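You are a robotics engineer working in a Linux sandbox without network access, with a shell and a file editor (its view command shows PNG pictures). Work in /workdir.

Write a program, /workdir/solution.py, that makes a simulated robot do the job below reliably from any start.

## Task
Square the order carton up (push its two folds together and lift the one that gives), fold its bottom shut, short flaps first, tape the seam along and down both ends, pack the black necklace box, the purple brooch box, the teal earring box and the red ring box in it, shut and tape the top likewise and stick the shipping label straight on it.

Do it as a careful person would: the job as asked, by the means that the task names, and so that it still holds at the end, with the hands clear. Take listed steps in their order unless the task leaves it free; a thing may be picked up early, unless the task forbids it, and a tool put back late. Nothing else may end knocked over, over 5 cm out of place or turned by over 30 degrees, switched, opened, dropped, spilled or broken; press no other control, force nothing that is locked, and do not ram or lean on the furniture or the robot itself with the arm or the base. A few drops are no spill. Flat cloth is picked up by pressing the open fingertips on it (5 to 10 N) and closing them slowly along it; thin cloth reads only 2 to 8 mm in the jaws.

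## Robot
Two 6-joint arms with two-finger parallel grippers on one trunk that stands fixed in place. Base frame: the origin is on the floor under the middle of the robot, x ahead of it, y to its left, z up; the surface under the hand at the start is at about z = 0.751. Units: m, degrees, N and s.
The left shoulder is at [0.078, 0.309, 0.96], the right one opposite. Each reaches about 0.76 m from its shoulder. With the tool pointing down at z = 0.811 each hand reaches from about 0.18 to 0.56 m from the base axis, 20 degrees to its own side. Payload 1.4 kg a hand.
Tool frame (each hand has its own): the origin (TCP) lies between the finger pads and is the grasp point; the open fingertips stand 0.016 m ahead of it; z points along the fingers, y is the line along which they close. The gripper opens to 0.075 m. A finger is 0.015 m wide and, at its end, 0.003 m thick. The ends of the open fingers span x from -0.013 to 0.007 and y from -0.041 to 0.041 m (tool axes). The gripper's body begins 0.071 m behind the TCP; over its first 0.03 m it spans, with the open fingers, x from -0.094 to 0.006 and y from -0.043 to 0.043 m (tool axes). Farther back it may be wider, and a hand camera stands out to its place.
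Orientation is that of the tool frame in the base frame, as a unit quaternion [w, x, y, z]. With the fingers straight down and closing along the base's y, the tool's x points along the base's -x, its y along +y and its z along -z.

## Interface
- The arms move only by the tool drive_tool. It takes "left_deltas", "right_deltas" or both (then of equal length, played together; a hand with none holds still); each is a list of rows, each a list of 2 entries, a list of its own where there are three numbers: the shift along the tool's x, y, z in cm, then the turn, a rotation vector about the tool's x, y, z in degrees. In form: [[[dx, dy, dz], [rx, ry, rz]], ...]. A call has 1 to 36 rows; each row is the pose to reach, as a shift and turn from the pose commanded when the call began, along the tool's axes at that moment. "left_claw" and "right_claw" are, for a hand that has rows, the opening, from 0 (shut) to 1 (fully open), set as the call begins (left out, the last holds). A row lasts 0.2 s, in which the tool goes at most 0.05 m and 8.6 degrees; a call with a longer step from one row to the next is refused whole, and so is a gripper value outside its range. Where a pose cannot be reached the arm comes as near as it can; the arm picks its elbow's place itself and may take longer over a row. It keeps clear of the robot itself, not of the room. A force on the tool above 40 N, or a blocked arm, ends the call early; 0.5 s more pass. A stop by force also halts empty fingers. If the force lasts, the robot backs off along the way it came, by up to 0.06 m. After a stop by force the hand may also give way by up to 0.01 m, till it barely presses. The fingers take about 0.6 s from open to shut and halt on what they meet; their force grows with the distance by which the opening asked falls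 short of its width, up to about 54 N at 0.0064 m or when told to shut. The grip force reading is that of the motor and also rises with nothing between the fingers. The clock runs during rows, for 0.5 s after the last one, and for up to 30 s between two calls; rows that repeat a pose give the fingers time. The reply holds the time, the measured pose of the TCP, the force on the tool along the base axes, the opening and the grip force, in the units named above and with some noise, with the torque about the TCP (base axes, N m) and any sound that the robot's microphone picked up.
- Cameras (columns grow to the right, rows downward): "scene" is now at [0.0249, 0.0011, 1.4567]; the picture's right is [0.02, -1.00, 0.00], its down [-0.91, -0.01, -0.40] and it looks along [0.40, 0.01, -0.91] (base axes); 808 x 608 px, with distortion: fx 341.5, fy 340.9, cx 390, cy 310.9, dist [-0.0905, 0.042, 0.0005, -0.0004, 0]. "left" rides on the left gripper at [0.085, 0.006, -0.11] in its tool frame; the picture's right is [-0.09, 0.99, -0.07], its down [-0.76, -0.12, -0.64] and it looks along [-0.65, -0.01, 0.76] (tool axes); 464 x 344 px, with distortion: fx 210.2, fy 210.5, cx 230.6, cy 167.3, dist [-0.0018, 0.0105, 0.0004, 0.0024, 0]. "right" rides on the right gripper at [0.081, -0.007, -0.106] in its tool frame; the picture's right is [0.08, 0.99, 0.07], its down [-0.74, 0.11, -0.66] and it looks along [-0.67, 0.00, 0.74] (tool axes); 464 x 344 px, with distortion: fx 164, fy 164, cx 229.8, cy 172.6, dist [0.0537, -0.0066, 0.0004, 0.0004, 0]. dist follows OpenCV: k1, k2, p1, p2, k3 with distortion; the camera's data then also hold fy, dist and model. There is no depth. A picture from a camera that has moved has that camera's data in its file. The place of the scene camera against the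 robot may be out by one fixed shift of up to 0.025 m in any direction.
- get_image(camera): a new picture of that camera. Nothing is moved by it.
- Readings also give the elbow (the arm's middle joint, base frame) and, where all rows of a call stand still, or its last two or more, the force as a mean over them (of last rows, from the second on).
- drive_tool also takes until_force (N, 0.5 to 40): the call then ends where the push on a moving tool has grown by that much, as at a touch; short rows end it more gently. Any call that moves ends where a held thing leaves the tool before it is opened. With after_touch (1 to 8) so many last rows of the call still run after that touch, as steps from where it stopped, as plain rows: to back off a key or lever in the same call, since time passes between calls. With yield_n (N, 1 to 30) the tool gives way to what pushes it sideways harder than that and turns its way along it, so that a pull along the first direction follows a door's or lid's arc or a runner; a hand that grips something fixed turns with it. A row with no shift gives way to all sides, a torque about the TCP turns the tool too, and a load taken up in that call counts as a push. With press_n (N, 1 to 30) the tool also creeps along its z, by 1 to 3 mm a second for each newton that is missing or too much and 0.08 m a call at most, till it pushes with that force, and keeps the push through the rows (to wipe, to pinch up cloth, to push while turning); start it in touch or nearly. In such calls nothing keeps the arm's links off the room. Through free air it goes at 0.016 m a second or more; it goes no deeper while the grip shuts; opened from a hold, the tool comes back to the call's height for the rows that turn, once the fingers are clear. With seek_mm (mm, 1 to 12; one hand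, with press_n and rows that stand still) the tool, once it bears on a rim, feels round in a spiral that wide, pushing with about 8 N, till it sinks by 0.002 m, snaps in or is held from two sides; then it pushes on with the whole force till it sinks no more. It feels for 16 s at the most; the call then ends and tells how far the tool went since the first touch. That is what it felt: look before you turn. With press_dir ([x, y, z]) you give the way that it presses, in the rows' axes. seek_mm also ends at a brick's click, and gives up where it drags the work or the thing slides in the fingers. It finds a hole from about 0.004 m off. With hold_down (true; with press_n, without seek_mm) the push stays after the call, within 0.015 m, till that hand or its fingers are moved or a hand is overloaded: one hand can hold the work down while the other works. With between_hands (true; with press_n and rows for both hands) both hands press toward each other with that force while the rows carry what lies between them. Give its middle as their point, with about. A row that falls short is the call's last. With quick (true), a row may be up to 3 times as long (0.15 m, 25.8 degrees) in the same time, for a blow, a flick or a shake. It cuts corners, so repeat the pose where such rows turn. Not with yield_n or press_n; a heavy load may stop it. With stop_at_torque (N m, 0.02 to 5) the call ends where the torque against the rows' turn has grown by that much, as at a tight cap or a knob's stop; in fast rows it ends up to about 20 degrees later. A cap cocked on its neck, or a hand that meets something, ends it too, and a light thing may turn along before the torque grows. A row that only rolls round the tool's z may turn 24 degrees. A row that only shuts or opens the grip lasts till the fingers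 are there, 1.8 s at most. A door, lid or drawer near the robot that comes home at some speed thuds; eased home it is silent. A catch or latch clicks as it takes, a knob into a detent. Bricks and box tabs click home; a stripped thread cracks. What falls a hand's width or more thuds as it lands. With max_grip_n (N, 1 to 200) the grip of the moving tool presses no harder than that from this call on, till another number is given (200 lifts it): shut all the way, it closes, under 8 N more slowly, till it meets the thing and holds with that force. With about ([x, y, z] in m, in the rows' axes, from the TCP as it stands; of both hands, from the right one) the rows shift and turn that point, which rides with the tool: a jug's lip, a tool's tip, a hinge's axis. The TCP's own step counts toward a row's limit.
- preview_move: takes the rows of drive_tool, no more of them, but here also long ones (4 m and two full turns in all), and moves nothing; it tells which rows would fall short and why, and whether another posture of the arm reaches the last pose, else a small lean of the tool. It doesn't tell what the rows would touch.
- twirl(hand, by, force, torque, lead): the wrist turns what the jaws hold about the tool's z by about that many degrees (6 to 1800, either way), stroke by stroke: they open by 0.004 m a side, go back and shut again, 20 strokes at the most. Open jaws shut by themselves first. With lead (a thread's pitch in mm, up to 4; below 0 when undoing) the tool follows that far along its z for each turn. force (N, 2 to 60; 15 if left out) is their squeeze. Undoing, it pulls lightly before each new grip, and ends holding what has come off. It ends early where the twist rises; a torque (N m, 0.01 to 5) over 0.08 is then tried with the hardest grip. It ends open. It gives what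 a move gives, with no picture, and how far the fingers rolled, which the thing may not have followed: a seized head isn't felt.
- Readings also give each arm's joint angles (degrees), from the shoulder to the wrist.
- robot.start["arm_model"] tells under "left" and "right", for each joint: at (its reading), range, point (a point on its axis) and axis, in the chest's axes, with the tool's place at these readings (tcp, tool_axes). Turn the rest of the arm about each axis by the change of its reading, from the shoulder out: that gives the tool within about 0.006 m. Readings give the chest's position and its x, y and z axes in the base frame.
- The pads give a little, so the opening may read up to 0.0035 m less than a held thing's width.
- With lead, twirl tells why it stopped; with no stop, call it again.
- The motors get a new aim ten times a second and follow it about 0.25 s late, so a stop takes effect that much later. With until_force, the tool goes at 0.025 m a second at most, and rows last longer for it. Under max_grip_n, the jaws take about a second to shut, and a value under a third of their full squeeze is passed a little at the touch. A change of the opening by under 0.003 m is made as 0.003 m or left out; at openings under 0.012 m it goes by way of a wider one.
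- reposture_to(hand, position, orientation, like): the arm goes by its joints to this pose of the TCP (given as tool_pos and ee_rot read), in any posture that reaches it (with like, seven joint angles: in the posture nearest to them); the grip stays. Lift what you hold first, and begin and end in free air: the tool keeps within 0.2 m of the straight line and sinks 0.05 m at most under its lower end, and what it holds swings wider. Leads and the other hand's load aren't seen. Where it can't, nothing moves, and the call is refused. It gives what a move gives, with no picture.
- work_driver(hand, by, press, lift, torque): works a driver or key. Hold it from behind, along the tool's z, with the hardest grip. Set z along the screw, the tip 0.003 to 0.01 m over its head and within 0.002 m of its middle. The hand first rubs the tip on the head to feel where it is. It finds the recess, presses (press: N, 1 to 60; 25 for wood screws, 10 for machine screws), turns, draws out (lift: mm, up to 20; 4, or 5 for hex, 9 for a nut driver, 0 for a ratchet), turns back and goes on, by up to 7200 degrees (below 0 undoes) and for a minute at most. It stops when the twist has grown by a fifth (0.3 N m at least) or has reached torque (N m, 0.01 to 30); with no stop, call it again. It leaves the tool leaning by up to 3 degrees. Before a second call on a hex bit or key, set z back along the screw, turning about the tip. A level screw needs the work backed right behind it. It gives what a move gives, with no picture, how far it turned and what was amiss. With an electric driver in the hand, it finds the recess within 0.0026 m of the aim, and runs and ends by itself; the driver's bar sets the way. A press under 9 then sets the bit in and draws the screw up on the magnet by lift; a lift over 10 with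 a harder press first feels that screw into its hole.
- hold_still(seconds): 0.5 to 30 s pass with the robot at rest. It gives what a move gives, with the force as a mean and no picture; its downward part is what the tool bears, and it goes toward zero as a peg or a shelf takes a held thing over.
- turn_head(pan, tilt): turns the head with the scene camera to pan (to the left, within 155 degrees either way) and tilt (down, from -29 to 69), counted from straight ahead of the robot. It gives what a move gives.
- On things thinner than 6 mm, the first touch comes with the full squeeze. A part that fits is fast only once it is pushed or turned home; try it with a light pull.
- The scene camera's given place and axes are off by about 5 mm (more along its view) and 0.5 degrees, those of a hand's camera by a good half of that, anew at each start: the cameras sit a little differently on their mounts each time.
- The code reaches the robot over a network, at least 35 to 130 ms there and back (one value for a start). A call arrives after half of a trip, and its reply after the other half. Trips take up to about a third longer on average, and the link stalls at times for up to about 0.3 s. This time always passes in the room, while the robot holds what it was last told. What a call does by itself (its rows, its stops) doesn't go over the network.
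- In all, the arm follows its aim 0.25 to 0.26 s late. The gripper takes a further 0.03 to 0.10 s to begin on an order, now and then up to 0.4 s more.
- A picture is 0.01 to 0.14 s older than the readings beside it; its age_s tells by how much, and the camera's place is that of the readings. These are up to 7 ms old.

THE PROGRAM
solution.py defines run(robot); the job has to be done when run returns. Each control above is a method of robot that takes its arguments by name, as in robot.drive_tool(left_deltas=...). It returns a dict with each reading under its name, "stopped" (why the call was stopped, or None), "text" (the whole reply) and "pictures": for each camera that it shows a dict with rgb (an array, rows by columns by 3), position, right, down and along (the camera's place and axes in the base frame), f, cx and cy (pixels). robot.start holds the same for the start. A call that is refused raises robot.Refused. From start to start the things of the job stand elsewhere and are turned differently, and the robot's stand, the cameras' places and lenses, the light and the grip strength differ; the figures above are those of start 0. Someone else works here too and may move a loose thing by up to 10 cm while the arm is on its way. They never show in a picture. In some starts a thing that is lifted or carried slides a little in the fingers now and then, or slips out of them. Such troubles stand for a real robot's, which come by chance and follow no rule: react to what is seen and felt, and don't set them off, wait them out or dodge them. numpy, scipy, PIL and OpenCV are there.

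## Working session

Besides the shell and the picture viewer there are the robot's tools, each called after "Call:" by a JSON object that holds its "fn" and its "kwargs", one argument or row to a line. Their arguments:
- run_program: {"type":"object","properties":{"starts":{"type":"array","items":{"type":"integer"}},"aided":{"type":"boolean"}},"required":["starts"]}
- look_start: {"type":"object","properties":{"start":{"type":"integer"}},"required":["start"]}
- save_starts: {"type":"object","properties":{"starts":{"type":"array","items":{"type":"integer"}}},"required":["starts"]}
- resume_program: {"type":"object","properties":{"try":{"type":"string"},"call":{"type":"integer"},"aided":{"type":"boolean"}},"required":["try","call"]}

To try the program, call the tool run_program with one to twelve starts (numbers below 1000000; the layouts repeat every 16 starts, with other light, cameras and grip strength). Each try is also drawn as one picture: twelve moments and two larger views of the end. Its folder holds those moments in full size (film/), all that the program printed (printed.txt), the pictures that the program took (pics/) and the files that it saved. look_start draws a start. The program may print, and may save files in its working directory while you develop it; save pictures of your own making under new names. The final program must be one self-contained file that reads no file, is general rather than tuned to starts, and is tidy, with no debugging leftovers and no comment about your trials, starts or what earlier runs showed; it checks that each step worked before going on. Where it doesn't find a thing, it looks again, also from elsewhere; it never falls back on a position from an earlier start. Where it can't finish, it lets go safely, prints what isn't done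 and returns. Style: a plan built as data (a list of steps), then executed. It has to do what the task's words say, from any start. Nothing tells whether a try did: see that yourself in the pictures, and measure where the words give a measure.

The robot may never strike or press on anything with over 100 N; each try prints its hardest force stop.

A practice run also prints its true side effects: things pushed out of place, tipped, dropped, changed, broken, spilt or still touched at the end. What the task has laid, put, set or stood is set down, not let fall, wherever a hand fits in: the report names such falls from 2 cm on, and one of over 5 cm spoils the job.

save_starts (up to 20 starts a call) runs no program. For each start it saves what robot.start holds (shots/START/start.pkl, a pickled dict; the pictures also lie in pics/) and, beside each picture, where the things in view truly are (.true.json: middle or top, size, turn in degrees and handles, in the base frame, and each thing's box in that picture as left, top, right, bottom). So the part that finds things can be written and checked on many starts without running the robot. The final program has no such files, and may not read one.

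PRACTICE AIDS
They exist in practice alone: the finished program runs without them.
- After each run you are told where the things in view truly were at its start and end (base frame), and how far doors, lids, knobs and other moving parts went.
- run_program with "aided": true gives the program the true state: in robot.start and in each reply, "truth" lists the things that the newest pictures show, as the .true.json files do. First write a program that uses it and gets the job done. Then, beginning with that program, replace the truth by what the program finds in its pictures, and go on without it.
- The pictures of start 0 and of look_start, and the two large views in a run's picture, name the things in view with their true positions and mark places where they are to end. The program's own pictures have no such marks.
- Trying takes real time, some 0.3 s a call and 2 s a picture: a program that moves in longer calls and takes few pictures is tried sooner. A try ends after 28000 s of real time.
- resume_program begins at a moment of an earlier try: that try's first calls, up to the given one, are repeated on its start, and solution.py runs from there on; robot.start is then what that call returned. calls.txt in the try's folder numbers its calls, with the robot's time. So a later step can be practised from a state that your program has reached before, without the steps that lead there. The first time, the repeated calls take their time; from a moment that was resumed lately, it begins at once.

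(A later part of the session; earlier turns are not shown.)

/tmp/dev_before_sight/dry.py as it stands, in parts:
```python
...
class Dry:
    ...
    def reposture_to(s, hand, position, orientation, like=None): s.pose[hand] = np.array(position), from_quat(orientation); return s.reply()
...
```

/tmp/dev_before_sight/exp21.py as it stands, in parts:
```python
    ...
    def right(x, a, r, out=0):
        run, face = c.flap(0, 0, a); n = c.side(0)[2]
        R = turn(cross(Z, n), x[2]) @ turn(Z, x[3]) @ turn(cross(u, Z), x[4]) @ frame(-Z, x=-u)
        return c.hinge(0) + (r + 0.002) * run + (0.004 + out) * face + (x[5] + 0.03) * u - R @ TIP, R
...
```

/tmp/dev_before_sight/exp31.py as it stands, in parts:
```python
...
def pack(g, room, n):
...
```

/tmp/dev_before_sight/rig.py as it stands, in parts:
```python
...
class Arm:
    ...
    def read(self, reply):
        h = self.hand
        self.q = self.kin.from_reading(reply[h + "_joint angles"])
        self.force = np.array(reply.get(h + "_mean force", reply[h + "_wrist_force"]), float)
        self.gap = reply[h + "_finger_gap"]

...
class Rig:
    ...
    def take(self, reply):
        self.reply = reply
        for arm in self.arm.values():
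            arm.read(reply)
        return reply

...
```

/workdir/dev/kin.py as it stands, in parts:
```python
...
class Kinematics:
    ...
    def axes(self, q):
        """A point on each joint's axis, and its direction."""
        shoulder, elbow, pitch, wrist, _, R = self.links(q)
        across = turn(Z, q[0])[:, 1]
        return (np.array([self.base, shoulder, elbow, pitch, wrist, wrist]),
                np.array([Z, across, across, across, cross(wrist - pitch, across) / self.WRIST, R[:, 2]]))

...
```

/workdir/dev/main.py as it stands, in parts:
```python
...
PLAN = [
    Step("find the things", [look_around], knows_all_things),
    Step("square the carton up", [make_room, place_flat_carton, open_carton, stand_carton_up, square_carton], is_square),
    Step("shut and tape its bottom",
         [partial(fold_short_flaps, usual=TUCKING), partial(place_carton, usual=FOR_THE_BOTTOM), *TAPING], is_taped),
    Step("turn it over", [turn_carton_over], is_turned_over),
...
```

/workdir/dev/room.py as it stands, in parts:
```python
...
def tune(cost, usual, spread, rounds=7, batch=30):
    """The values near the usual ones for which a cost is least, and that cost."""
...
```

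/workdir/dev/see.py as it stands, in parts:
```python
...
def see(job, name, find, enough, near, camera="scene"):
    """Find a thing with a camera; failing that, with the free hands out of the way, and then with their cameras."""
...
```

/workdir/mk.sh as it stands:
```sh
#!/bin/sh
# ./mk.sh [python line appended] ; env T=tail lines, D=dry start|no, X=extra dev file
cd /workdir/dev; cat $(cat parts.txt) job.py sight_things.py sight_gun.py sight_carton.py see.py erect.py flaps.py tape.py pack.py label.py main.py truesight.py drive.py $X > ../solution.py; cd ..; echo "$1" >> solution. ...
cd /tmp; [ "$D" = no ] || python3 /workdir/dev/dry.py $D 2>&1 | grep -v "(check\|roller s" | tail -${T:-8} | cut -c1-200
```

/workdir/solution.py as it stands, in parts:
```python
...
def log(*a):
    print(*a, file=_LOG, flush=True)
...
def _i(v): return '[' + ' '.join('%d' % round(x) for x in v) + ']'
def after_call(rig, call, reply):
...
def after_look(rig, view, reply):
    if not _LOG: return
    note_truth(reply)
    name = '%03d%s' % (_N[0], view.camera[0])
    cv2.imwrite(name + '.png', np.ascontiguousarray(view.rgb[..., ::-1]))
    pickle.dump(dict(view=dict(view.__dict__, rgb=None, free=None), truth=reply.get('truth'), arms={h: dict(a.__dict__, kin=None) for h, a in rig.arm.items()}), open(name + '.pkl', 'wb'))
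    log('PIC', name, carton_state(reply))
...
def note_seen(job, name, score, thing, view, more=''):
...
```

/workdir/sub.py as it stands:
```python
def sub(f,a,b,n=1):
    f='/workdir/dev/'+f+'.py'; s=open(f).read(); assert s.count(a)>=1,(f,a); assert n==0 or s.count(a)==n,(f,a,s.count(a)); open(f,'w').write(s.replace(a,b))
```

```bash
cd /workdir && cat dev/dbg.py | cut -c1-260 && cat dev/truesight.py | cut -c1-220
```

```text
import os, pickle, time, json
np.set_printoptions(precision=3, suppress=True, linewidth=200)
_LOG = open('log.txt', 'w') if '/runs/' in os.getcwd() else None
_CALLS = []
TRUTH = {}
_N = [0, 0]
def log(*a):
    print(*a, file=_LOG, flush=True)
FRESH = []
def note_truth(reply):
    if sum('flap' in t['name'] for t in reply.get('truth') or []) >= 2: FRESH[:] = reply['truth']
    for t in reply.get('truth') or []:
        TRUTH[t['name']] = t
_LAST = {}
def carton_state(reply):
    s = []
    for t in reply.get('truth') or []:
        n = t['name']
        if n in ('order carton back wall', 'order carton right wall') and any(o['name'] == 'order carton left wall' for o in reply['truth']): continue
        if 'now' in t: w = '%s=%s' % (''.join(w[0] for w in n.split()[2:]) if 'back' not in n else 'k' + ''.join(w[0] for w in n.split()[3:]), ('%.1f' if 1 < abs(t['now']) < 4 else '%.0f') % t['now']); w = w.replace('=-0', '=0')
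        elif n == 'order carton': w = 'C%s y%g t%g' % (t['centre'], t['yaw'], t['tilt'])
        elif n in ('red tape gun', 'shipping label'): w = '%s%s y%g t%g' % (n.split()[-1], t['centre'], t['yaw'], t['tilt'])
        else: continue
        if _LAST.get(n, w.split('=')[0] + '=0') != w: s.append(w.replace(', ', ','))
        _LAST[n] = w
    return ' '.join(sorted(s))
class Counted:
    def __init__(s, robot, n0=0): s._r = robot; s.start = robot.start; s.Refused = robot.Refused; _N[0] = n0
    def __getattr__(s, k):
        f = getattr(s._r, k)
        def g(**kw):
            _N[0] += 1
            return f(**kw)
        return g
def _i(v): return '[' + ' '.join('%d' % round(x) for x in v) + ']'
def after_call(rig, call, reply):
    if not _LOG: return
    note_truth(reply)
    _CALLS.append(dict(n=_N[0], call=call, reply={k: v for k, v in reply.items() if k != 'pictures'}, arms={h: dict(a.__dict__, kin=None) for h, a in rig.arm.items()}))
    with open('calls.pkl', 'ab') as f: pickle.dump(_CALLS[-1], f)
    s = '#%d t=%.0f' % (_N[0], reply['clock'])
    for h, a in rig.arm.items():
        if h + '_deltas' in call:
            s += ' %s%s e%s f%s g%.1f' % (h[0], _i(1000 * a.pose[0]), _i(1000 * (a.pose[0] - a.aim[0])), _i(a.felt), 1000 * a.gap)
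    extra = [l for l in reply['text'].split('\n') if not l.startswith(('left_', 'right_', 'clock', 'chest', 'head pan', 'left joints', 'right joints'))]
    log(s, ' / '.join(extra), carton_state(reply))
def after_look(rig, view, reply):
    if not _LOG: return
    note_truth(reply)
    name = '%03d%s' % (_N[0], view.camera[0])
    cv2.imwrite(name + '.png', np.ascontiguousarray(view.rgb[..., ::-1]))
    pickle.dump(dict(view=dict(view.__dict__, rgb=None, free=None), truth=reply.get('truth'), arms={h: dict(a.__dict__, kin=None) for h, a in rig.arm.items()}), open(name + '.pkl', 'wb'))
    log('PIC', name, carton_state(reply))
def checkpoint(rig, name, **extra):
    if not _LOG: return
    pickle.dump(dict(n=_N[0], mount=rig.mount, seat=rig.seat, arms={h: dict(a.__dict__, kin=None) for h, a in rig.arm.items()}, truth=TRUTH, extra=extra), open('ck%d.pk' % _N[0], 'wb'))
    log('CHECKPOINT', name, _N[0])
def rdir(run):
    import glob
    return '/workdir/runs/%03d_start%d' % run if isinstance(run, tuple) else glob.glob('/workdir/runs/%03d_*' % run)[0]
def restore(robot, run, n, base=None):
    import glob
    f = glob.glob(rdir(run) + '/ck%d.pk' % n)
    if not f and not base: base = run, max(k for k in (int(os.path.basename(f)[2:-3]) for f in glob.glob(rdir(run) + '/ck*.pk')) if k < n)
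    d = pickle.load(open(f[0] if f else rdir(base[0]) + '/ck%d.pk' % base[1], 'rb'))
    if not f:
        f = open(rdir(run) + '/calls.pkl', 'rb')
        while True:
            c = pickle.load(f); d['truth'].update({t['name']: t for t in c['reply'].get('truth') or []})
            if c['n'] == n: d['arms'] = c['arms']; break
    r = Counted(robot, n)
    if 'left_joint angles' not in r.start: r.start = r.hold_still(seconds=0.5)
    rig = Rig(r); rig.seat = d['seat']; rig.mount = d['mount']; TRUTH.update(d['truth'])
    for h, a in rig.arm.items(): a.__dict__.update({k: v for k, v in d['arms'][h].items() if k != 'kin'})
    if hasattr(type(robot), 'DRY'): robot.adopt(rig, d['truth'])
    return rig, d['extra']
DOWN = frame(-Z, -X)
def lean(hand, p, pitch, roll=0):
    """tool leaning out in the arm's own plane"""
    d = np.array(p)[:2] - Kinematics(hand).base[:2]
    return turn(Z, math.degrees(math.atan2(d[1], d[0]))) @ turn(Y, -pitch) @ DOWN @ turn(Z, roll)
def wall(): return TRUTH['order carton left wall']['now']
OFF = np.array([-.0035, .0005, -.0025])
def folds(z0):
    T = TRUTH
    u = turn(Z, T['order carton']['yaw']) @ X; v = np.cross(Z, u)
    A = np.array(T['order carton']['centre']) + OFF - 0.105 * u; A[2] = z0
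    return A, u, v
def wait(g, s):
    r = g.take(g.robot.hold_still(seconds=s)); note_truth(r); log('wait', s, carton_state(r))
def bye(g):
    g.robot.turn_head(pan=150, tilt=-25)
def vp(arm, eye, target, low=0.8, off=22):
    best = None
    for r in range(0, 360, 10):
        d = np.array(target) - eye
        R = turn(d, r) @ frame(d, x=[0.3, 0.2, 1]) @ turn(Y, off); pose = np.array(eye) - R @ [0.083, 0, -0.108], R
        m = min(arm.margin(pose), 30) - abs(arm.joints(pose)[5]) * 0.05 if arm.margin(pose) > 0 else -99
        if pose[0][2] > low and (best is None or m > best[0]): best = m, pose
    if best[0] < 0: log('VP margin', best[0], eye)
    return best[1]
def piv(n): return np.array(TRUTH['order carton ' + n]['pivot']) + OFF
def axis(n): return unit(TRUTH['order carton ' + n]['axis'])
def true_carton(g, work='bottom'):
    """carton from the truth in the last reply"""
    T = {t['name'][13:]: t for t in FRESH or TRUTH.values() if 'pivot' in t}
    names = ['front', 'right', 'back', 'left']; th = 90
    for n in ('left wall', 'right wall', 'back wall'):
        if 'order carton ' + n in TRUTH and th == 90: th = TRUTH['order carton ' + n]['now'] if n[0] != 'b' else 180 - TRUTH['order carton ' + n]['now']
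    for n in ('left wall', 'right wall', 'back wall'):
        if n in T: th = T[n]['now'] if n[0] != 'b' else 180 - T[n]['now']
    m = Carton([0, 0, 0], np.eye(3), th); a, b, P, Q = [], [], [], []
    for i, s in enumerate(names):
        if s + ' wall' in T: a.append(Z); b.append(T[s + ' wall']['axis'])
        for e, en in enumerate(('bottom', 'top')):
            n = f'{s} {en} flap'
            m.flaps[e, i] = TRUTH.get('order carton ' + n, {'now': 0})['now']
            if n in T: a.append(m.side(i)[1] * (2 * e - 1)); b.append(T[n]['axis']); P.append(m.hinge(i, e)); Q.append(T[n]['pivot'])
    P, Q = np.array(P), np.array(Q)
    R = Rot.align_vectors(np.vstack([b, 10 * (Q - Q.mean(0))]), np.vstack([a, 10 * (P - P.mean(0))]))[0].as_matrix()
    p = Q.mean(0) - R @ P.mean(0) + OFF
    if work == 'bottom': return Carton(p, R, th, m.flaps)
    return Carton(p, R @ turn(X, 180), 180 - th, m.flaps[::-1][:, [2, 1, 0, 3]])
def true_gun():
    t = TRUTH['red tape gun']; R = turn(Z, t['yaw'])
    return Gun(np.array(t['centre']) + OFF + R @ [0.039, 0.008, 0], R)
def true_room(g, z0):
    room = Room(g, z0)
    for n, t in TRUTH.items():
        if 'size' in t and (n.endswith(' box') or 'label' in n): room.things[n] = [block(np.array(t['centre']) + OFF, turn(Z, t.get('yaw', 0)), t['size'])]
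    if 'red tape gun' in TRUTH: room.things['gun'] = true_gun().blocks()
    room.things['back'] = [block([TRUTH['label feeder']['centre'][0] + 0.31, 0, z0 + 0.2], np.eye(3), [0.4, 2, 0.4])]
    return room
def bearing(v): return math.degrees(math.atan2(v[1], v[0]))
def sweep(g, ps, **k): return g.line({h: [p[h] for p in ps] for h in ps[0]}, **{'step': 0.02, **k})
def peek(g, room, h, eye, target):
    A = g.arm[h]; blocks = room.blocks(); other = room.other(h)
    def cost(q):
        if (q < A.kin.LOW + 6).any() or (q > A.kin.HIGH - 6).any() or q[2] < 25: return 1e4
        p, R = A.true_pose(q, 0); e = p + R @ [0.083, 0, -0.108]; d = R @ turn(Y, -25) @ Z
        b = room.balls(h, q); k = min((distances(b[:, :3], blocks) - b[:, 3]).min(), room.between(b, other))
        return np.sum((e - eye) ** 2) / 0.02 ** 2 + np.sum((d - unit(target - e)) ** 2) / 0.08 ** 2 + 300 * max(0, 1 - k / 0.035) ** 2
    q, k = tune(cost, A.USUAL, [40, 30, 35, 50, 50, 70], 16, 60); log('peek', q, k)
    room.go(h, q); g.robot.hold_still(seconds=0.5); return g.look(h)
import sys
VERBOSE = bool(os.environ.get('V'))
_tune, _squeeze, _WHY = tune, Room.squeeze, [None]
def tune(cost, usual, spread, *a, **k):
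    x, c = _tune(cost, usual, spread, *a, **k); _WHY[0] = []
    if c > 0.7: cost(x)
    why, _WHY[0] = _WHY[0], None; f = sys._getframe(1)
    if c > 0.7 and f.f_code.co_name not in ('grasp_to_pass', '<genexpr>', 'find_carton', 'find_held_label', 'look_down_on') or VERBOSE: log('  tune', f.f_code.co_name, '[' + ' '.join('%.3g' % v if abs(v) < 1 else '%.0f' % v for v in np.round(x, 3)) + ']', '%.1
    return x, c
def _why(room, poses, gap, blocks, want=0.02, snug=None):
    c = _squeeze(room, poses, gap, blocks, want, snug)
    if _WHY[0] is not None:
        s, sh = [], []
        for h, pose in poses.items() if c > 0.4 else ():
            m = room.rig.arm[h].margin(pose)
            if m < 9: s.append('%sm%.0f' % (h[0], m))
            if m <= 0: continue
            b = room.balls(h, room.rig.arm[h].joints(pose), gap[h] if isinstance(gap, dict) else gap); sh.append(b)
            d = (distances(b[:, :3], blocks) - b[:, 3]).min()
            if d < 0.7 * want: s.append('%s>%s%.0f' % (h[0], min(room.things, key=lambda n: abs((distances(b[:, :3], np.array(room.things[n])) - b[:, 3]).min() - d))[:5], 1000 * d))
            if snug is not None:
                back = TIP[2] - (b[:, :3] - pose[0]) @ pose[1][:, 2]; e = np.clip(np.abs(back) / 4 - 0.007, -0.005, 0.012) + b[:, 3] - distances(b[:, :3], snug); i = e.argmax()
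                if e[i] > 0.003: s.append('%ssnug%.0f@%.0f' % (h[0], 1000 * (distances(b[i:i + 1, :3], snug)[0] - b[i, 3]), 1000 * back[i]))
        if len(sh) == 2 and room.between(*sh) < 0.018: s.append('arms%.0f' % (1000 * room.between(*sh)))
        _WHY[0].append(','.join(s))
    return c
Room.squeeze = _why
if not _LOG:
    def check(fine, otherwise):
        if not fine: log('  (check:', otherwise + ')')

def is_dry(job): return hasattr(type(getattr(job.rig.robot, '_r', job.rig.robot)), 'DRY')
def t_carton(job, like=None):
    c = true_carton(job.rig, 'bottom'); like = like or job.carton
    if c.R[2, 2] < -0.7: c = true_carton(job.rig, 'top')
    if c.R[2, 2] > 0.7 and like and c.R[:, 0] @ like.R[:, 0] < 0: c = Carton(c.p, c.R @ turn(Z, 180), c.skew, c.flaps[:, [2, 3, 0, 1]])
    return c
def t_block(name, size, dyaw=90):
    t = TRUTH[name]; return Block(np.array(t['centre']) + OFF, turn(Z, t['yaw'] + dyaw), size)
def note_seen(job, name, score, thing, view, more=''):
    s = '  SEE %s %s %.2f %s y%.0f' % (name, view.camera[0], score, _i(1000 * thing.p[:2]), bearing(thing.R[:, 0])); car = 'carton' in name
    if car: s += ' sk%.0f %s' % (thing.skew, _i(thing.flaps[0]))
    if 'gun' in name: s += ' ' + 'ABECD'[int(np.argmax([R[2] @ thing.R[2] for R in Gun.RESTS]))] + (' mid%s' % _i(1000 * thing.at(np.array([-0.039, -0.007, 0]))) if 'gun' in job.fallen else '')
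    if TRUTH:
        t = t_carton(job, thing) if car else true_gun() if 'gun' in name else t_block('shipping label' if name == 'label' else name, thing.size); per = 360 if car or 'gun' in name else 90 if 'red' in name else 180
        s += ' ERR %s %.1f' % (_i(1000 * (thing.p - t.p)), (bearing(thing.R[:, 0]) - bearing(t.R[:, 0]) + per / 2) % per - per / 2)
        if car: s += ' sk%.0f %s' % (thing.skew - t.skew, _i(thing.flaps[0] - t.flaps[0]))
    log(s, more)
def go_dry():
    def see_held_gun(job): job.held = Gun(-GUN_GRASP[1].T @ GUN_GRASP[0], GUN_GRASP[1].T); return job.held
    def see_held_label(job, way):
        p, R = job.arm['left'].pose; S = turn(Z, bearing(way)) @ turn(Y, DROOP); return Block(p + R @ TIP + S[:, 0] * 0.043, S, LABEL)
    globals().update(see_held_gun=see_held_gun, see_held_label=see_held_label, see_carton=lambda job: job.carton, check_unmoved=lambda job: None, see_gun=lambda job, *a: job.things['gun'],
                     see_box=lambda job, name, *a: job.things[name], see_label=lambda job: job.things['label'])
def furnish(job, z0, points):
    job.room = Room(job.rig, z0); job.things = {}
    for name in BOXES: job.note(name, t_block(name, BOXES[name]))
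    label = job.note('label', t_block('shipping label', LABEL)); way = label.R[:, 0] * np.sign(label.R[0, 0])
    f = job.note('feeder', Block(label.p + 0.026 * way - 0.0375 * Z, label.R, FEEDER))
    job.room.things['back'] = [backdrop(points)]
    job.gun_home = job.note('gun', true_gun())
    job.expect(t_carton(job))
```

```bash
cd /workdir && sed -n 1,45p dev/kin.py && sed -n 100,270p dev/rig.py
```

```text
import math
from collections import namedtuple
from contextlib import suppress
from functools import cached_property, partial
from itertools import pairwise, product

import cv2
import numpy as np
from scipy.optimize import least_squares
from scipy.sparse import csr_matrix
from scipy.spatial.distance import cdist
from scipy.spatial.transform import Rotation as Rot

X, Y, Z = np.eye(3)
LEVEL, NONE = X + Y, np.zeros(3)
HANDS = ("left", "right")
FULL_GAP = 0.075
TIP = np.array([0.0, 0.0, 0.015])


def cross(a, b):
    return np.array([a[1] * b[2] - a[2] * b[1], a[2] * b[0] - a[0] * b[2], a[0] * b[1] - a[1] * b[0]])


def unit(v):
    v = np.asarray(v, float)
    return v / np.linalg.norm(v)


def turn(axis, deg):
    """Rotation matrix about an axis."""
    x, y, z = unit(axis)
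    k = np.array([[0, -z, y], [z, 0, -x], [-y, x, 0]])
    a = math.radians(deg)
    return np.eye(3) + math.sin(a) * k + (1 - math.cos(a)) * k @ k


def frame(z, x=None, y=None):
    """Tool axes (as columns) from the fingers' direction and one more axis."""
    z = unit(z)
    if x is None:
        x = cross(y, z)
    x = unit(np.asarray(x, float) - np.dot(x, z) * z)
    return np.column_stack([x, cross(z, x), z])


    def margin(self, pose):
        return self.kin.margin(pose[0] - self.shift, pose[1], self.zero)

    def lag(self, q):
        return self.stick * (self.STICK + self.STICK_PER_NM * np.abs(self.kin.weight(q) - self.strain(q, self.push)))

    def ahead(self, q, push):
        """The joint angles to command so that the soft joints come to q while the tool pushes."""
        return q + (self.GIVE + self.SAG) * self.strain(q, push)

    def commands(self, path, pushes=None):
        """Poses to command so that the readings follow a path of joint angles while the tool pushes."""
        poses = []
        for q, push in zip(path, pushes or [self.push] * len(path)):
            self.push = push / max(1, np.abs(self.strain(q, push)[3:]).max() / self.WRIST_TORQUE)
            self.way = np.clip(self.way + (q - self.want) / 0.08, -1, 1)
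            self.want = q
            lead = self.ahead(q, self.push) + self.way * (self.lag(q) + self.PLAY)
            check(np.maximum(self.kin.LOW - q, q - self.kin.HIGH).max() < 4, f"a joint of the {self.hand} arm would pass its end")
            poses.append(self.kin.pose(np.clip(lead, self.kin.LOW + 0.3, self.kin.HIGH - 0.3)))
        return poses


class Rig:
    """Moves of both arms, given as true poses in the base frame."""

    def __init__(self, robot):
        self.robot = robot
        self.arm = {h: Arm(h, robot.start) for h in HANDS}
        self.mount = {c: np.zeros(6) for c in ("scene",) + HANDS}
        self.reply = robot.start
        self.seat = {h: self.camera_seat(h, robot.start) for h in HANDS if h in robot.start.get("pictures", ())}

    @staticmethod
    def camera_seat(hand, start):
        """The tool's pose in the axes of its camera."""
        view, axes = View(start["pictures"][hand]), Rot.from_quat(np.roll(start[hand + "_ee_rot"], -1)).as_matrix()
        return (start[hand + "_tool_pos"] - view.p) @ view.R, view.R.T @ axes

    def take(self, reply):
        self.reply = reply
        for arm in self.arm.values():
            arm.read(reply)
        return reply

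    def send(self, poses, claws, **options):
        """One call of drive_tool. Returns why it was stopped, or None."""
        for h, path in poses.items():
            p0, R0 = self.arm[h].sent
            options[h + "_deltas"] = [[(100 * R0.T @ (p - p0)).tolist(), rotvec(R0.T @ R).tolist()] for p, R in path]
            if h in claws:
                options[h + "_claw"] = self.arm[h].claw = float(np.clip(claws[h], 0, 1))
            if any(d > 0.049 or a > 8.5 for d, a in map(apart, [(p0, R0)] + path, path)):
                options["quick"] = True
        reply = self.take(self.robot.drive_tool(**options))
        for h, path in poses.items():
            self.arm[h].sent = path[-1]
        after_call(self, options, reply)
        stopped = reply["stopped"] or ("out of reach" in reply["text"] and "out of reach") or None
        if stopped:
            for h in HANDS:
                self.regain(h)
        return stopped

    def regain(self, hand):
        """After a stop the commanded pose is unknown: command the present one afresh."""
        arm = self.arm[hand]
        arm.want, arm.way, arm.push = arm.q, np.zeros(6), np.zeros(3)
        arm.sent = arm.kin.pose(arm.q)
        try:
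            self.take(self.robot.reposture_to(hand=hand, position=arm.sent[0].tolist(), orientation=to_quat(arm.sent[1]),
                                              like=list(self.reply[hand + "_joint angles"])))
            after_call(self, {hand + "_deltas": 0}, self.reply)
        except self.robot.Refused as e:
            log("regain refused", e)

    def play(self, paths, claws=None, push=None, **options):
        """Follow lists of joint angles, one per row."""
        n = max(len(path) for path in paths.values())
        before = {h: (self.arm[h].want, self.arm[h].way, self.arm[h].push) for h in paths}
        try:
            poses = {h: self.arm[h].commands(list(path) + [path[-1]] * (n - len(path)), (push or {}).get(h)) for h, path in paths.items()}
        except Trouble:
            for h, state in before.items():
                self.arm[h].want, self.arm[h].way, self.arm[h].push = state
            raise
        for i in range(0, n, 36):
            stopped = self.send({h: path[i:i + 36] for h, path in poses.items()}, {} if i else claws or {}, **options)
            if stopped:
                return stopped
        return None

    def line(self, goals, step=0.025, claws=None, rest=0, spin=7.5, push=None, **options):
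        """Straight moves through lists of poses; the hands pass their k-th poses together.

        push gives the force that a hand exerts at each pose, or at the last one.
        """
        goals = {h: g if isinstance(g, list) else [g] for h, g in goals.items()}
        legs = max(len(g) for g in goals.values())
        goals = {h: [self.arm[h].aim] + g + g[-1:] * (legs - len(g)) for h, g in goals.items()}
        rows = [max(1, *(math.ceil(max(d / step, a / spin) - 0.05) for d, a in (apart(*g[k:k + 2]) for g in goals.values())))
                for k in range(legs)]
        marks = [(k, (i + 1) / n) for k, n in enumerate(rows) for i in range(n)] + [(legs - 1, 1.0)] * rest
        paths = {h: [self.arm[h].joints(blend(g[k], g[k + 1], s)) for k, s in marks] for h, g in goals.items()}
        pushes = {}
        for h, force in (push or {}).items():
            if isinstance(force, list):
                force = [self.arm[h].push] + force
                pushes[h] = [force[k] + s * (force[k + 1] - force[k]) for k, s in marks]
            else:
                pushes[h] = list(np.linspace(self.arm[h].push, force, len(marks) + 1)[1:])
        return self.play(paths, claws, pushes, **options)

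    def swing(self, goals, claws=None, step=0.05, spin=16):
        """Moves through free air that are straight in the joints; goals are poses or joint angles."""
        goals = {h: g if isinstance(g, list) else [g] for h, g in goals.items()}
        paths = {h: [self.arm[h].want] for h in goals}
        for k in range(max(len(g) for g in goals.values())):
            to = {h: g[min(k, len(g) - 1)] for h, g in goals.items()}
            to = {h: self.arm[h].joints(g) if isinstance(g, tuple) else g for h, g in to.items()}
            n = 1
            for h in goals:
                poses = [self.arm[h].kin.pose(q) for q in np.linspace(paths[h][-1], to[h], 7)]
                n = max(n, *(math.ceil(6 * max(d / step, a / spin)) for d, a in map(apart, poses, poses[1:])))
            for h in goals:
                paths[h] += list(np.linspace(paths[h][-1], to[h], n + 1)[1:])
        return self.play({h: path[1:] for h, path in paths.items()}, claws)

    def settle(self, *hands, within=0.0012, tries=2):
        """In free air, take out what sticking joints have left of the last move."""
        for _ in range(tries):
            poses = {}
            for h in hands:
                arm = self.arm[h]
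                miss = arm.want + arm.PLAY * arm.way - arm.q
                if np.linalg.norm(arm.kin.pose(arm.q + miss)[0] - arm.kin.pose(arm.q)[0]) > within:
                    lag, lead = arm.lag(arm.q), arm.kin.joints(*arm.sent) - arm.q
                    moving = np.abs(miss) > 0.08
                    way = np.sign(miss)
                    lead = np.where(moving, miss + np.where(lead * way > 0.6 * lag, lead, 0.85 * way * lag), lead)
                    poses[h] = [arm.kin.pose(np.clip(arm.q + np.clip(lead, -2.5, 2.5), arm.kin.LOW + 0.3, arm.kin.HIGH - 0.3))]
            if not poses or self.send(poses, {}):
                return

    def grip(self, claws, rows=1, **options):
        return self.send({h: [self.arm[h].sent] * rows for h in claws}, claws, **options)

    def look(self, camera):
        """A picture, with the camera's place put right."""
        reply = self.robot.get_image(camera=camera)
        view = View(reply["pictures"][camera])
        view.camera = camera
        if camera in HANDS:
            arm, (p, R) = self.arm[camera], self.seat[camera]
            arm.q = arm.kin.joints(view.p + view.R @ p, view.R @ R)
            view.reading = arm.q, arm.bent, arm.way
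        self.correct(view)
        after_look(self, view, reply)
        return view

    def correct(self, view):
        p, R = view.given
        slip = self.mount[view.camera]
        p, R = p + R @ slip[:3], R @ from_rotvec(slip[3:])
        if view.camera in HANDS:
            arm, (q, bent, way) = self.arm[view.camera], view.reading
            (p0, R0), (p1, R1) = arm.kin.pose(q), arm.true_pose(bent, way)
            p, R = p1 + R1 @ R0.T @ (p - p0), R1 @ R0.T @ R
            view.tool = p1, R1
        view.p, view.R = p, R
```

```bash
cd /workdir && cat > /tmp/e.py <<'EOF'
from sub import sub
sub('rig', '''        try:
            self.take(self.robot.reposture_to(''', '''        with suppress(self.robot.Refused):
            self.take(self.robot.reposture_to(''')
sub('rig', '''        except self.robot.Refused as e:
            log("regain refused", e)
''', '')
sub('tape', '''    x, awk = tune(cost, [0, 25, 0], [20, 15, 50], 6, 20)
    log('  nudge', _i(x), '%.1f' % awk)''', '''    x, _ = tune(cost, [0, 25, 0], [20, 15, 50], 6, 20)
    log('  nudge', _i(x), '%.1f' % _)''')
sub('tape', "x, awk = tune(lambda", "x, _ = tune(lambda")
sub('tape', "'%.1f' % awk", "'%.1f' % _")
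EOF
PYTHONPATH=. python3 /tmp/e.py
cat > dev/head.txt <<'EOF'
"""Packs an order: squares a flat carton up, tapes its bottom, packs four boxes, tapes the top and sticks the label on.

The job is the list PLAN at the end of this file. Before it come the arms' model, the cameras and their calibration,
the room with its route finder, the finders for the things, and the actions of which the steps are made.
Lengths are in metres, angles in degrees and forces in newtons; a pose is a pair of a point and a matrix of axes.
"""
EOF
cat > final.sh <<'EOF'
#!/bin/sh
# builds the final, self-contained solution.py (and a copy final_solution.py)
cd /workdir/dev
cat head.txt kin.py rig.py cam.py calib.py room.py job.py sight_things.py sight_gun.py sight_carton.py see.py erect.py flaps.py tape.py pack.py label.py main.py \
 | grep -v "^ *\(log(\|note_seen(\|after_call(\|after_look(\|rig\.debug = \|p, R = right.pose; d = \)" > ../solution.py
cd ..; cp solution.py /workdir/dev/final_solution.txt
python3 - <<'EOP'
import ast, builtins, re
src = open('/workdir/solution.py').read(); tree = ast.parse(src)
stored = {n.id for n in ast.walk(tree) if isinstance(n, ast.Name) and not isinstance(n.ctx, ast.Load)} | {n.name for n in ast.walk(tree) if isinstance(n, (ast.FunctionDef, ast.ClassDef, ast.ExceptHandler))} | {n.arg for n in ast.walk(tree) if isinstance(n, ast.arg)} | {(a.asname or a.name) for n in ast.walk(tree) if isinstance(n, (ast.Import, ast.ImportFrom)) for a in n.names}
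loaded = {n.id for n in ast.walk(tree) if isinstance(n, ast.Name) and isinstance(n.ctx, ast.Load)}
attrs = {n.attr for n in ast.walk(tree) if isinstance(n, ast.Attribute) and isinstance(n.ctx, ast.Load)}
print('undefined', loaded - stored - set(dir(builtins)))
print('unused', stored - loaded - attrs - {'_', 'run', '__init__', None}, {n.attr for n in ast.walk(tree) if isinstance(n, ast.Attribute)} - attrs)
for f in ast.walk(tree):
    if isinstance(f, ast.FunctionDef):
        s = {n.id for n in ast.walk(f) if isinstance(n, ast.Name) and isinstance(n.ctx, ast.Store)} | {a.arg for a in f.args.args}
        u = s - {n.id for n in ast.walk(f) if isinstance(n, ast.Name) and isinstance(n.ctx, ast.Load)} - {'_', 'self'}
        if u: print('  unused in', f.name, u)
print(len(src.split('\n')), 'lines; longest', max(map(len, src.split('\n'))))
EOP
EOF
chmod +x final.sh; ./final.sh; python3 -c "import solution"
```

```text
undefined set()
unused {'TEETH'} {'force'}
2646 lines; longest 152
```

Call:
{"fn": "run_program", "kwargs": {
  "starts": [107,108]
}}

```text
start 107: the program ran to its end; ended at 957 s after 550 calls; force stops 0; side effects: none; picture: runs/087_start107/film.png
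truly, at the start (base frame, m): black necklace box middle [0.503, 0.251, 0.767], turned 124.0 degrees; order carton inside top [0.503, -0.051, 0.829], turned -135.0 degrees; purple brooch box middle [0.437, 0.13, 0.769], turned 19.0 degrees; teal earring box middle [0.532, 0.101, 0.768], turned -110.0 degrees; red ring box middle [0.6, 0.167, 0.773], turned -106.0 degrees; shipping label middle [0.689, 0.094, 0.828], turned -95.0 degrees; order carton back bottom flap middle [0.371, -0.123, 0.763], turned to 0.0 degrees (shut 90.0, open 0.0); order carton back wall middle [0.431, -0.183, 0.763], turned to 178.0 degrees (shut 90.0, open 0.0); order carton front bottom flap middle [0.474, -0.021, 0.755], turned to 0.0 degrees (shut 90.0, open 0.0); order carton back top flap middle [0.49, -0.242, 0.763], turned to 0.0 degrees (shut 90.0, open 0.0); order carton left bottom flap middle [0.499, 0.0, 0.761], turned to 0.0 degrees (shut 90.0, open 0.0); order carton left wall middle [0.556, -0.057, 0.761], turned to 2.0 degrees (shut 90.0, open 0.0); order carton front top flap middle [0.593, -0.14, 0.755], turned to 0.0 degrees (shut 90.0, open 0.0); order carton left top flap middle [0.613, -0.115, 0.761], turned to 0.0 degrees (shut 90.0, open 0.0)
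truly, at the end (base frame, m): order carton middle [0.404, -0.3, 0.802], turned 127.0 degrees; red ring box middle [0.492, -0.319, 0.779], turned -140.0 degrees; shipping label middle [0.435, -0.267, 0.851], turned -142.0 degrees; order carton front top flap middle [0.433, -0.278, 0.849], turned to 90.3 degrees (shut 90.0, open 0.0); order carton left top flap middle [0.503, -0.31, 0.846], turned to 90.0 degrees (shut 90.0, open 0.0); order carton left wall middle [0.526, -0.339, 0.802], turned to 88.4 degrees (shut 90.0, open 0.0); order carton right top flap middle [0.42, -0.198, 0.846], turned to 90.0 degrees (shut 90.0, open 0.0); red tape gun middle [0.544, -0.442, 0.782], turned 16.0 degrees; order carton back top flap middle [0.49, -0.23, 0.849], turned to 90.3 degrees (shut 90.0, open 0.0); order carton right wall middle [0.397, -0.169, 0.802], turned to 88.4 degrees (shut 90.0, open 0.0)
truly, parts that move: order carton back bottom flap turns from 90 (shut) to 0 (open) degrees: 0 at the start, -5.7 to 90.3 on the way, 90.1 at the end; order carton back wall turns from 90 (shut) to 0 (open) degrees: 178 at the start, 45 to 178 on the way, 91.6 at the end; order carton front bottom flap turns from 90 (shut) to 0 (open) degrees: 0 at the start, -1.3 to 90.4 on the way, 90.1 at the end; order carton back top flap turns from 90 (shut) to 0 (open) degrees: 0 at the start, -2.7 to 90.3 on the way, 90.3 at the end; order carton left bottom flap turns from 90 (shut) to 0 (open) degrees: 0 at the start, -0.7 to 166.1 on the way, 89.8 at the end; order carton left wall turns from 90 (shut) to 0 (open) degrees: 2 at the start, 2 to 135 on the way, 88.4 at the end; order carton front top flap turns from 90 (shut) to 0 (open) degrees: 0 at the start, -2.2 to 90.3 on the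 way, 90.3 at the end; order carton left top flap turns from 90 (shut) to 0 (open) degrees: 0 at the start, 0 to 128.6 on the way, 90 at the end
The order is packed, taped and labelled.

start 108: the program ran to its end; ended at 825 s after 509 calls; force stops 0; side effects: none; picture: runs/087_start108/film.png
truly, at the start (base frame, m): order carton middle [0.502, -0.057, 0.743], turned -98.0 degrees; black necklace box middle [0.356, 0.255, 0.756], turned -67.0 degrees; order carton inside top [0.46, -0.052, 0.817], turned -98.0 degrees; purple brooch box middle [0.378, 0.132, 0.758], turned -14.0 degrees; teal earring box middle [0.491, 0.148, 0.757], turned -79.0 degrees; red ring box middle [0.484, 0.244, 0.762], turned -101.0 degrees; shipping label middle [0.602, 0.173, 0.817], turned -91.0 degrees; order carton back bottom flap middle [0.4, -0.19, 0.752], turned to 0.0 degrees (shut 90.0, open 0.0); order carton front bottom flap middle [0.419, -0.046, 0.743], turned to 0.0 degrees (shut 90.0, open 0.0); order carton left bottom flap middle [0.426, -0.014, 0.749], turned to 0.0 degrees (shut 90.0, open 0.0); flower brooch middle [0.552, 0.572, 0.747], turned -175.0 degrees; order carton back wall middle [0.483, -0.201, 0.752], turned to 178.0 degrees (shut 90.0, open 0.0); order carton left wall middle [0.506, -0.025, 0.749], turned to 2.0 degrees (shut 90.0, open 0.0); order slip middle [0.56, 0.454, 0.742], turned -145.0 degrees; bead bracelet middle [0.564, 0.673, 0.748]; order carton back top flap middle [0.567, -0.212, 0.752], turned to 0.0 degrees (shut 90.0, open 0.0)
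truly, at the end (base frame, m): order carton middle [0.4, -0.269, 0.791], turned 132.0 degrees; order carton inside top [0.455, -0.219, 0.749], turned 132.0 degrees; red ring box middle [0.485, -0.277, 0.768], turned 134.0 degrees; shipping label middle [0.438, -0.235, 0.84], turned -137.0 degrees; order carton front top flap middle [0.427, -0.244, 0.838], turned to 90.3 degrees (shut 90.0, open 0.0); order carton left top flap middle [0.499, -0.269, 0.835], turned to 90.0 degrees (shut 90.0, open 0.0); order slip middle [0.56, 0.454, 0.742], turned -145.0 degrees; order carton left wall middle [0.525, -0.295, 0.791], turned to 87.3 degrees (shut 90.0, open 0.0); flower brooch middle [0.552, 0.572, 0.747], turned -175.0 degrees; order carton right top flap middle [0.407, -0.164, 0.835], turned to 90.0 degrees (shut 90.0, open 0.0); order carton back top flap middle [0.478, -0.189, 0.838], turned to 90.3 degrees (shut 90.0, open 0.0); order carton right wall middle [0.381, -0.137, 0.791], turned to 87.3 degrees (shut 90.0, open 0.0); red tape gun middle [0.595, -0.408, 0.771], turned 4.0 degrees; bead bracelet middle [0.564, 0.673, 0.748]
truly, parts that move: order carton back bottom flap turns from 90 (shut) to 0 (open) degrees: 0 at the start, -5.9 to 90.3 on the way, 90 at the end; order carton front bottom flap turns from 90 (shut) to 0 (open) degrees: 0 at the start, -5.3 to 90.4 on the way, 90.1 at the end; order carton left bottom flap turns from 90 (shut) to 0 (open) degrees: 0 at the start, 0 to 160.1 on the way, 89.7 at the end; order carton back wall turns from 90 (shut) to 0 (open) degrees: 178 at the start, 45 to 178 on the way, 92.7 at the end; order carton left wall turns from 90 (shut) to 0 (open) degrees: 2 at the start, 2 to 135 on the way, 87.3 at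 the end; order carton back top flap turns from 90 (shut) to 0 (open) degrees: 0 at the start, -2 to 90.3 on the way, 90.3 at the end; order carton front top flap turns from 90 (shut) to 0 (open) degrees: 0 at the start, -0.5 to 90.3 on the way, 90.3 at the end; order carton left top flap turns from 90 (shut) to 0 (open) degrees: 0 at the start, -0.1 to 128.6 on the way, 90 at the end
The order is packed, taped and labelled.
```

View /workdir/runs/087_start107/film.png

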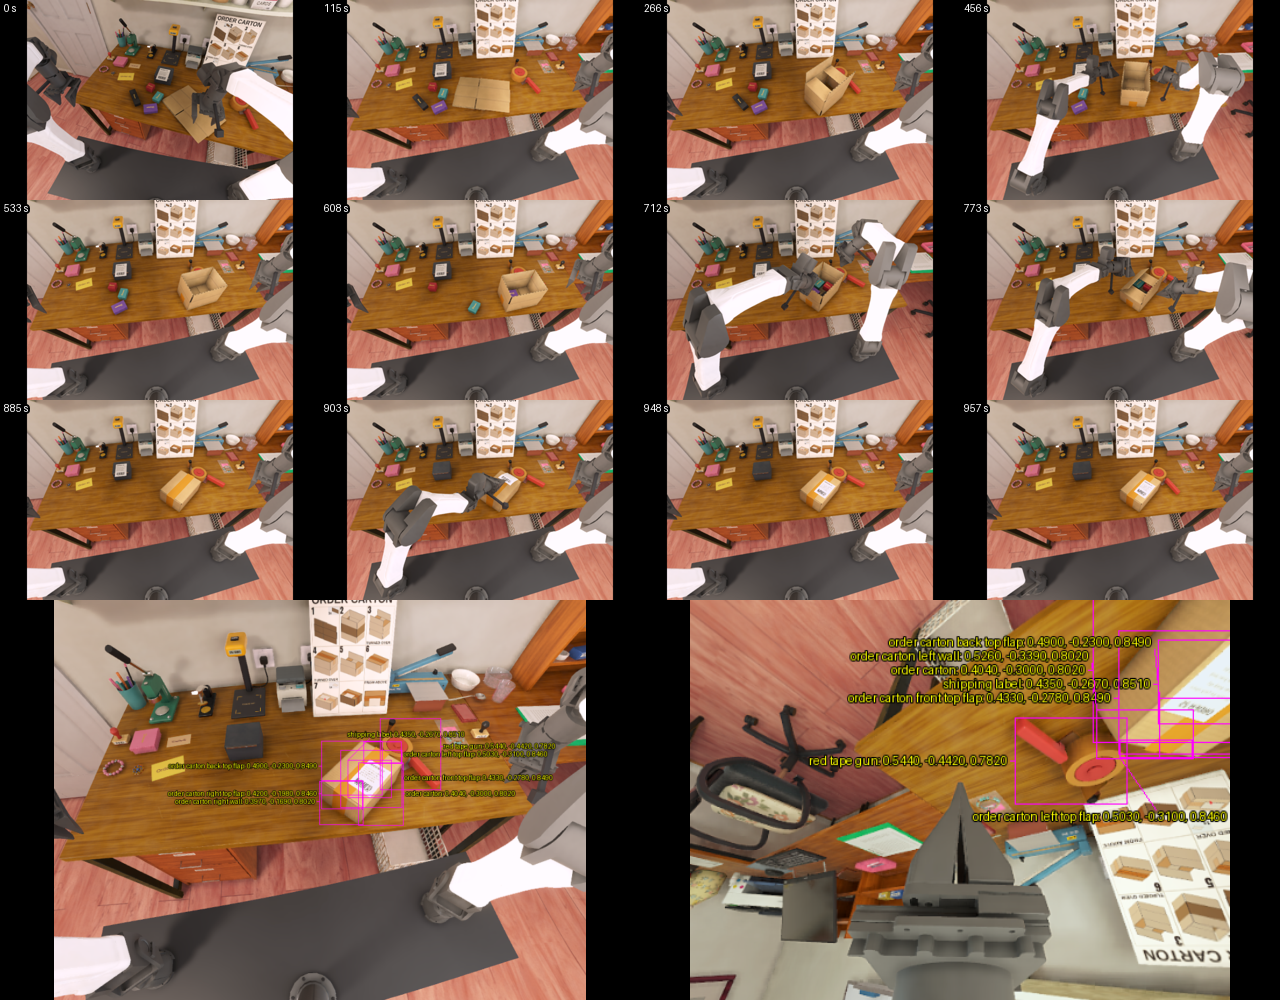

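```bash
cd /workdir; ls runs/087_start107 runs/087_start107/film; ls runs/087_start107/pics | tail -5
```

```text
runs/087_start107:
calls.txt
film
film.png
pics
printed.txt
solution.py

runs/087_start107/film:
00_0s.png
01_115s.png
02_266s.png
03_456s.png
04_533s.png
05_608s.png
06_712s.png
07_773s.png
08_885s.png
09_903s.png
10_948s.png
11_957s.png
579_scene.png
580_scene.json
580_scene.png
584_scene.json
584_scene.png
```

```bash
cd /workdir; grep -n "C\[" runs/086_start54/log.txt | sed 's/ [lr]\[.*C\[/ C[/' | cut -c1-90 | head -20; D=no ./mk.sh "BYE=1"
```

```text
1:PIC 136s C[0.366,-0.25,0.876] y-51 t90 fbf=90 ftf=1.4 gun[0.511,-0.512,0.785] y21 t0 kbf
24:#156 t=222 C[0.364,-0.248,0.876] y-52 t90 fbf=53 ftf=1.3 kbf=53
95:#184 t=288 C[0.364,-0.247,0.876] y-52 t90 gun[0.447,-0.474,0.842] y92 t90
116:#194 t=310 C[0.365,-0.246,0.876] y-51 t90 ftf=1 gun[0.583,-0.45,0.785] y143 t0
170:#216 t=356 C[0.365,-0.245,0.876] y-51 t90 gun[0.459,-0.428,0.843] y124 t90
264:#244 t=430 C[0.363,-0.243,0.876] y-50 t90 gun[0.589,-0.374,0.785] y118 t0
325:#271 t=484 C[0.433,-0.215,0.876] y-32 t90 gun[0.483,-0.372,0.785] y144 t0
339:#275 t=496 C[0.436,-0.214,0.876] y-31 t90 gun[0.445,-0.404,0.785] y93 t0
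434:#339 t=587 C[0.435,-0.213,0.876] y-31 t90 gun[0.613,-0.23,1.024] y-29 t90
436:#340 t=587 C[0.407,-0.196,0.876] y-28 t90 gun[0.595,-0.219,1.015] y-170 t89
438:#341 t=589 C[0.368,-0.175,0.876] y-27 t90 gun[0.571,-0.202,1.005] y161 t88
440:#342 t=590 C[0.365,-0.174,0.876] y-27 t90 gun[0.569,-0.202,1.015] y162 t88
442:#343 t=592 C[0.365,-0.173,0.876] y-27 t90 gun[0.571,-0.201,1.043] y159 t89
```

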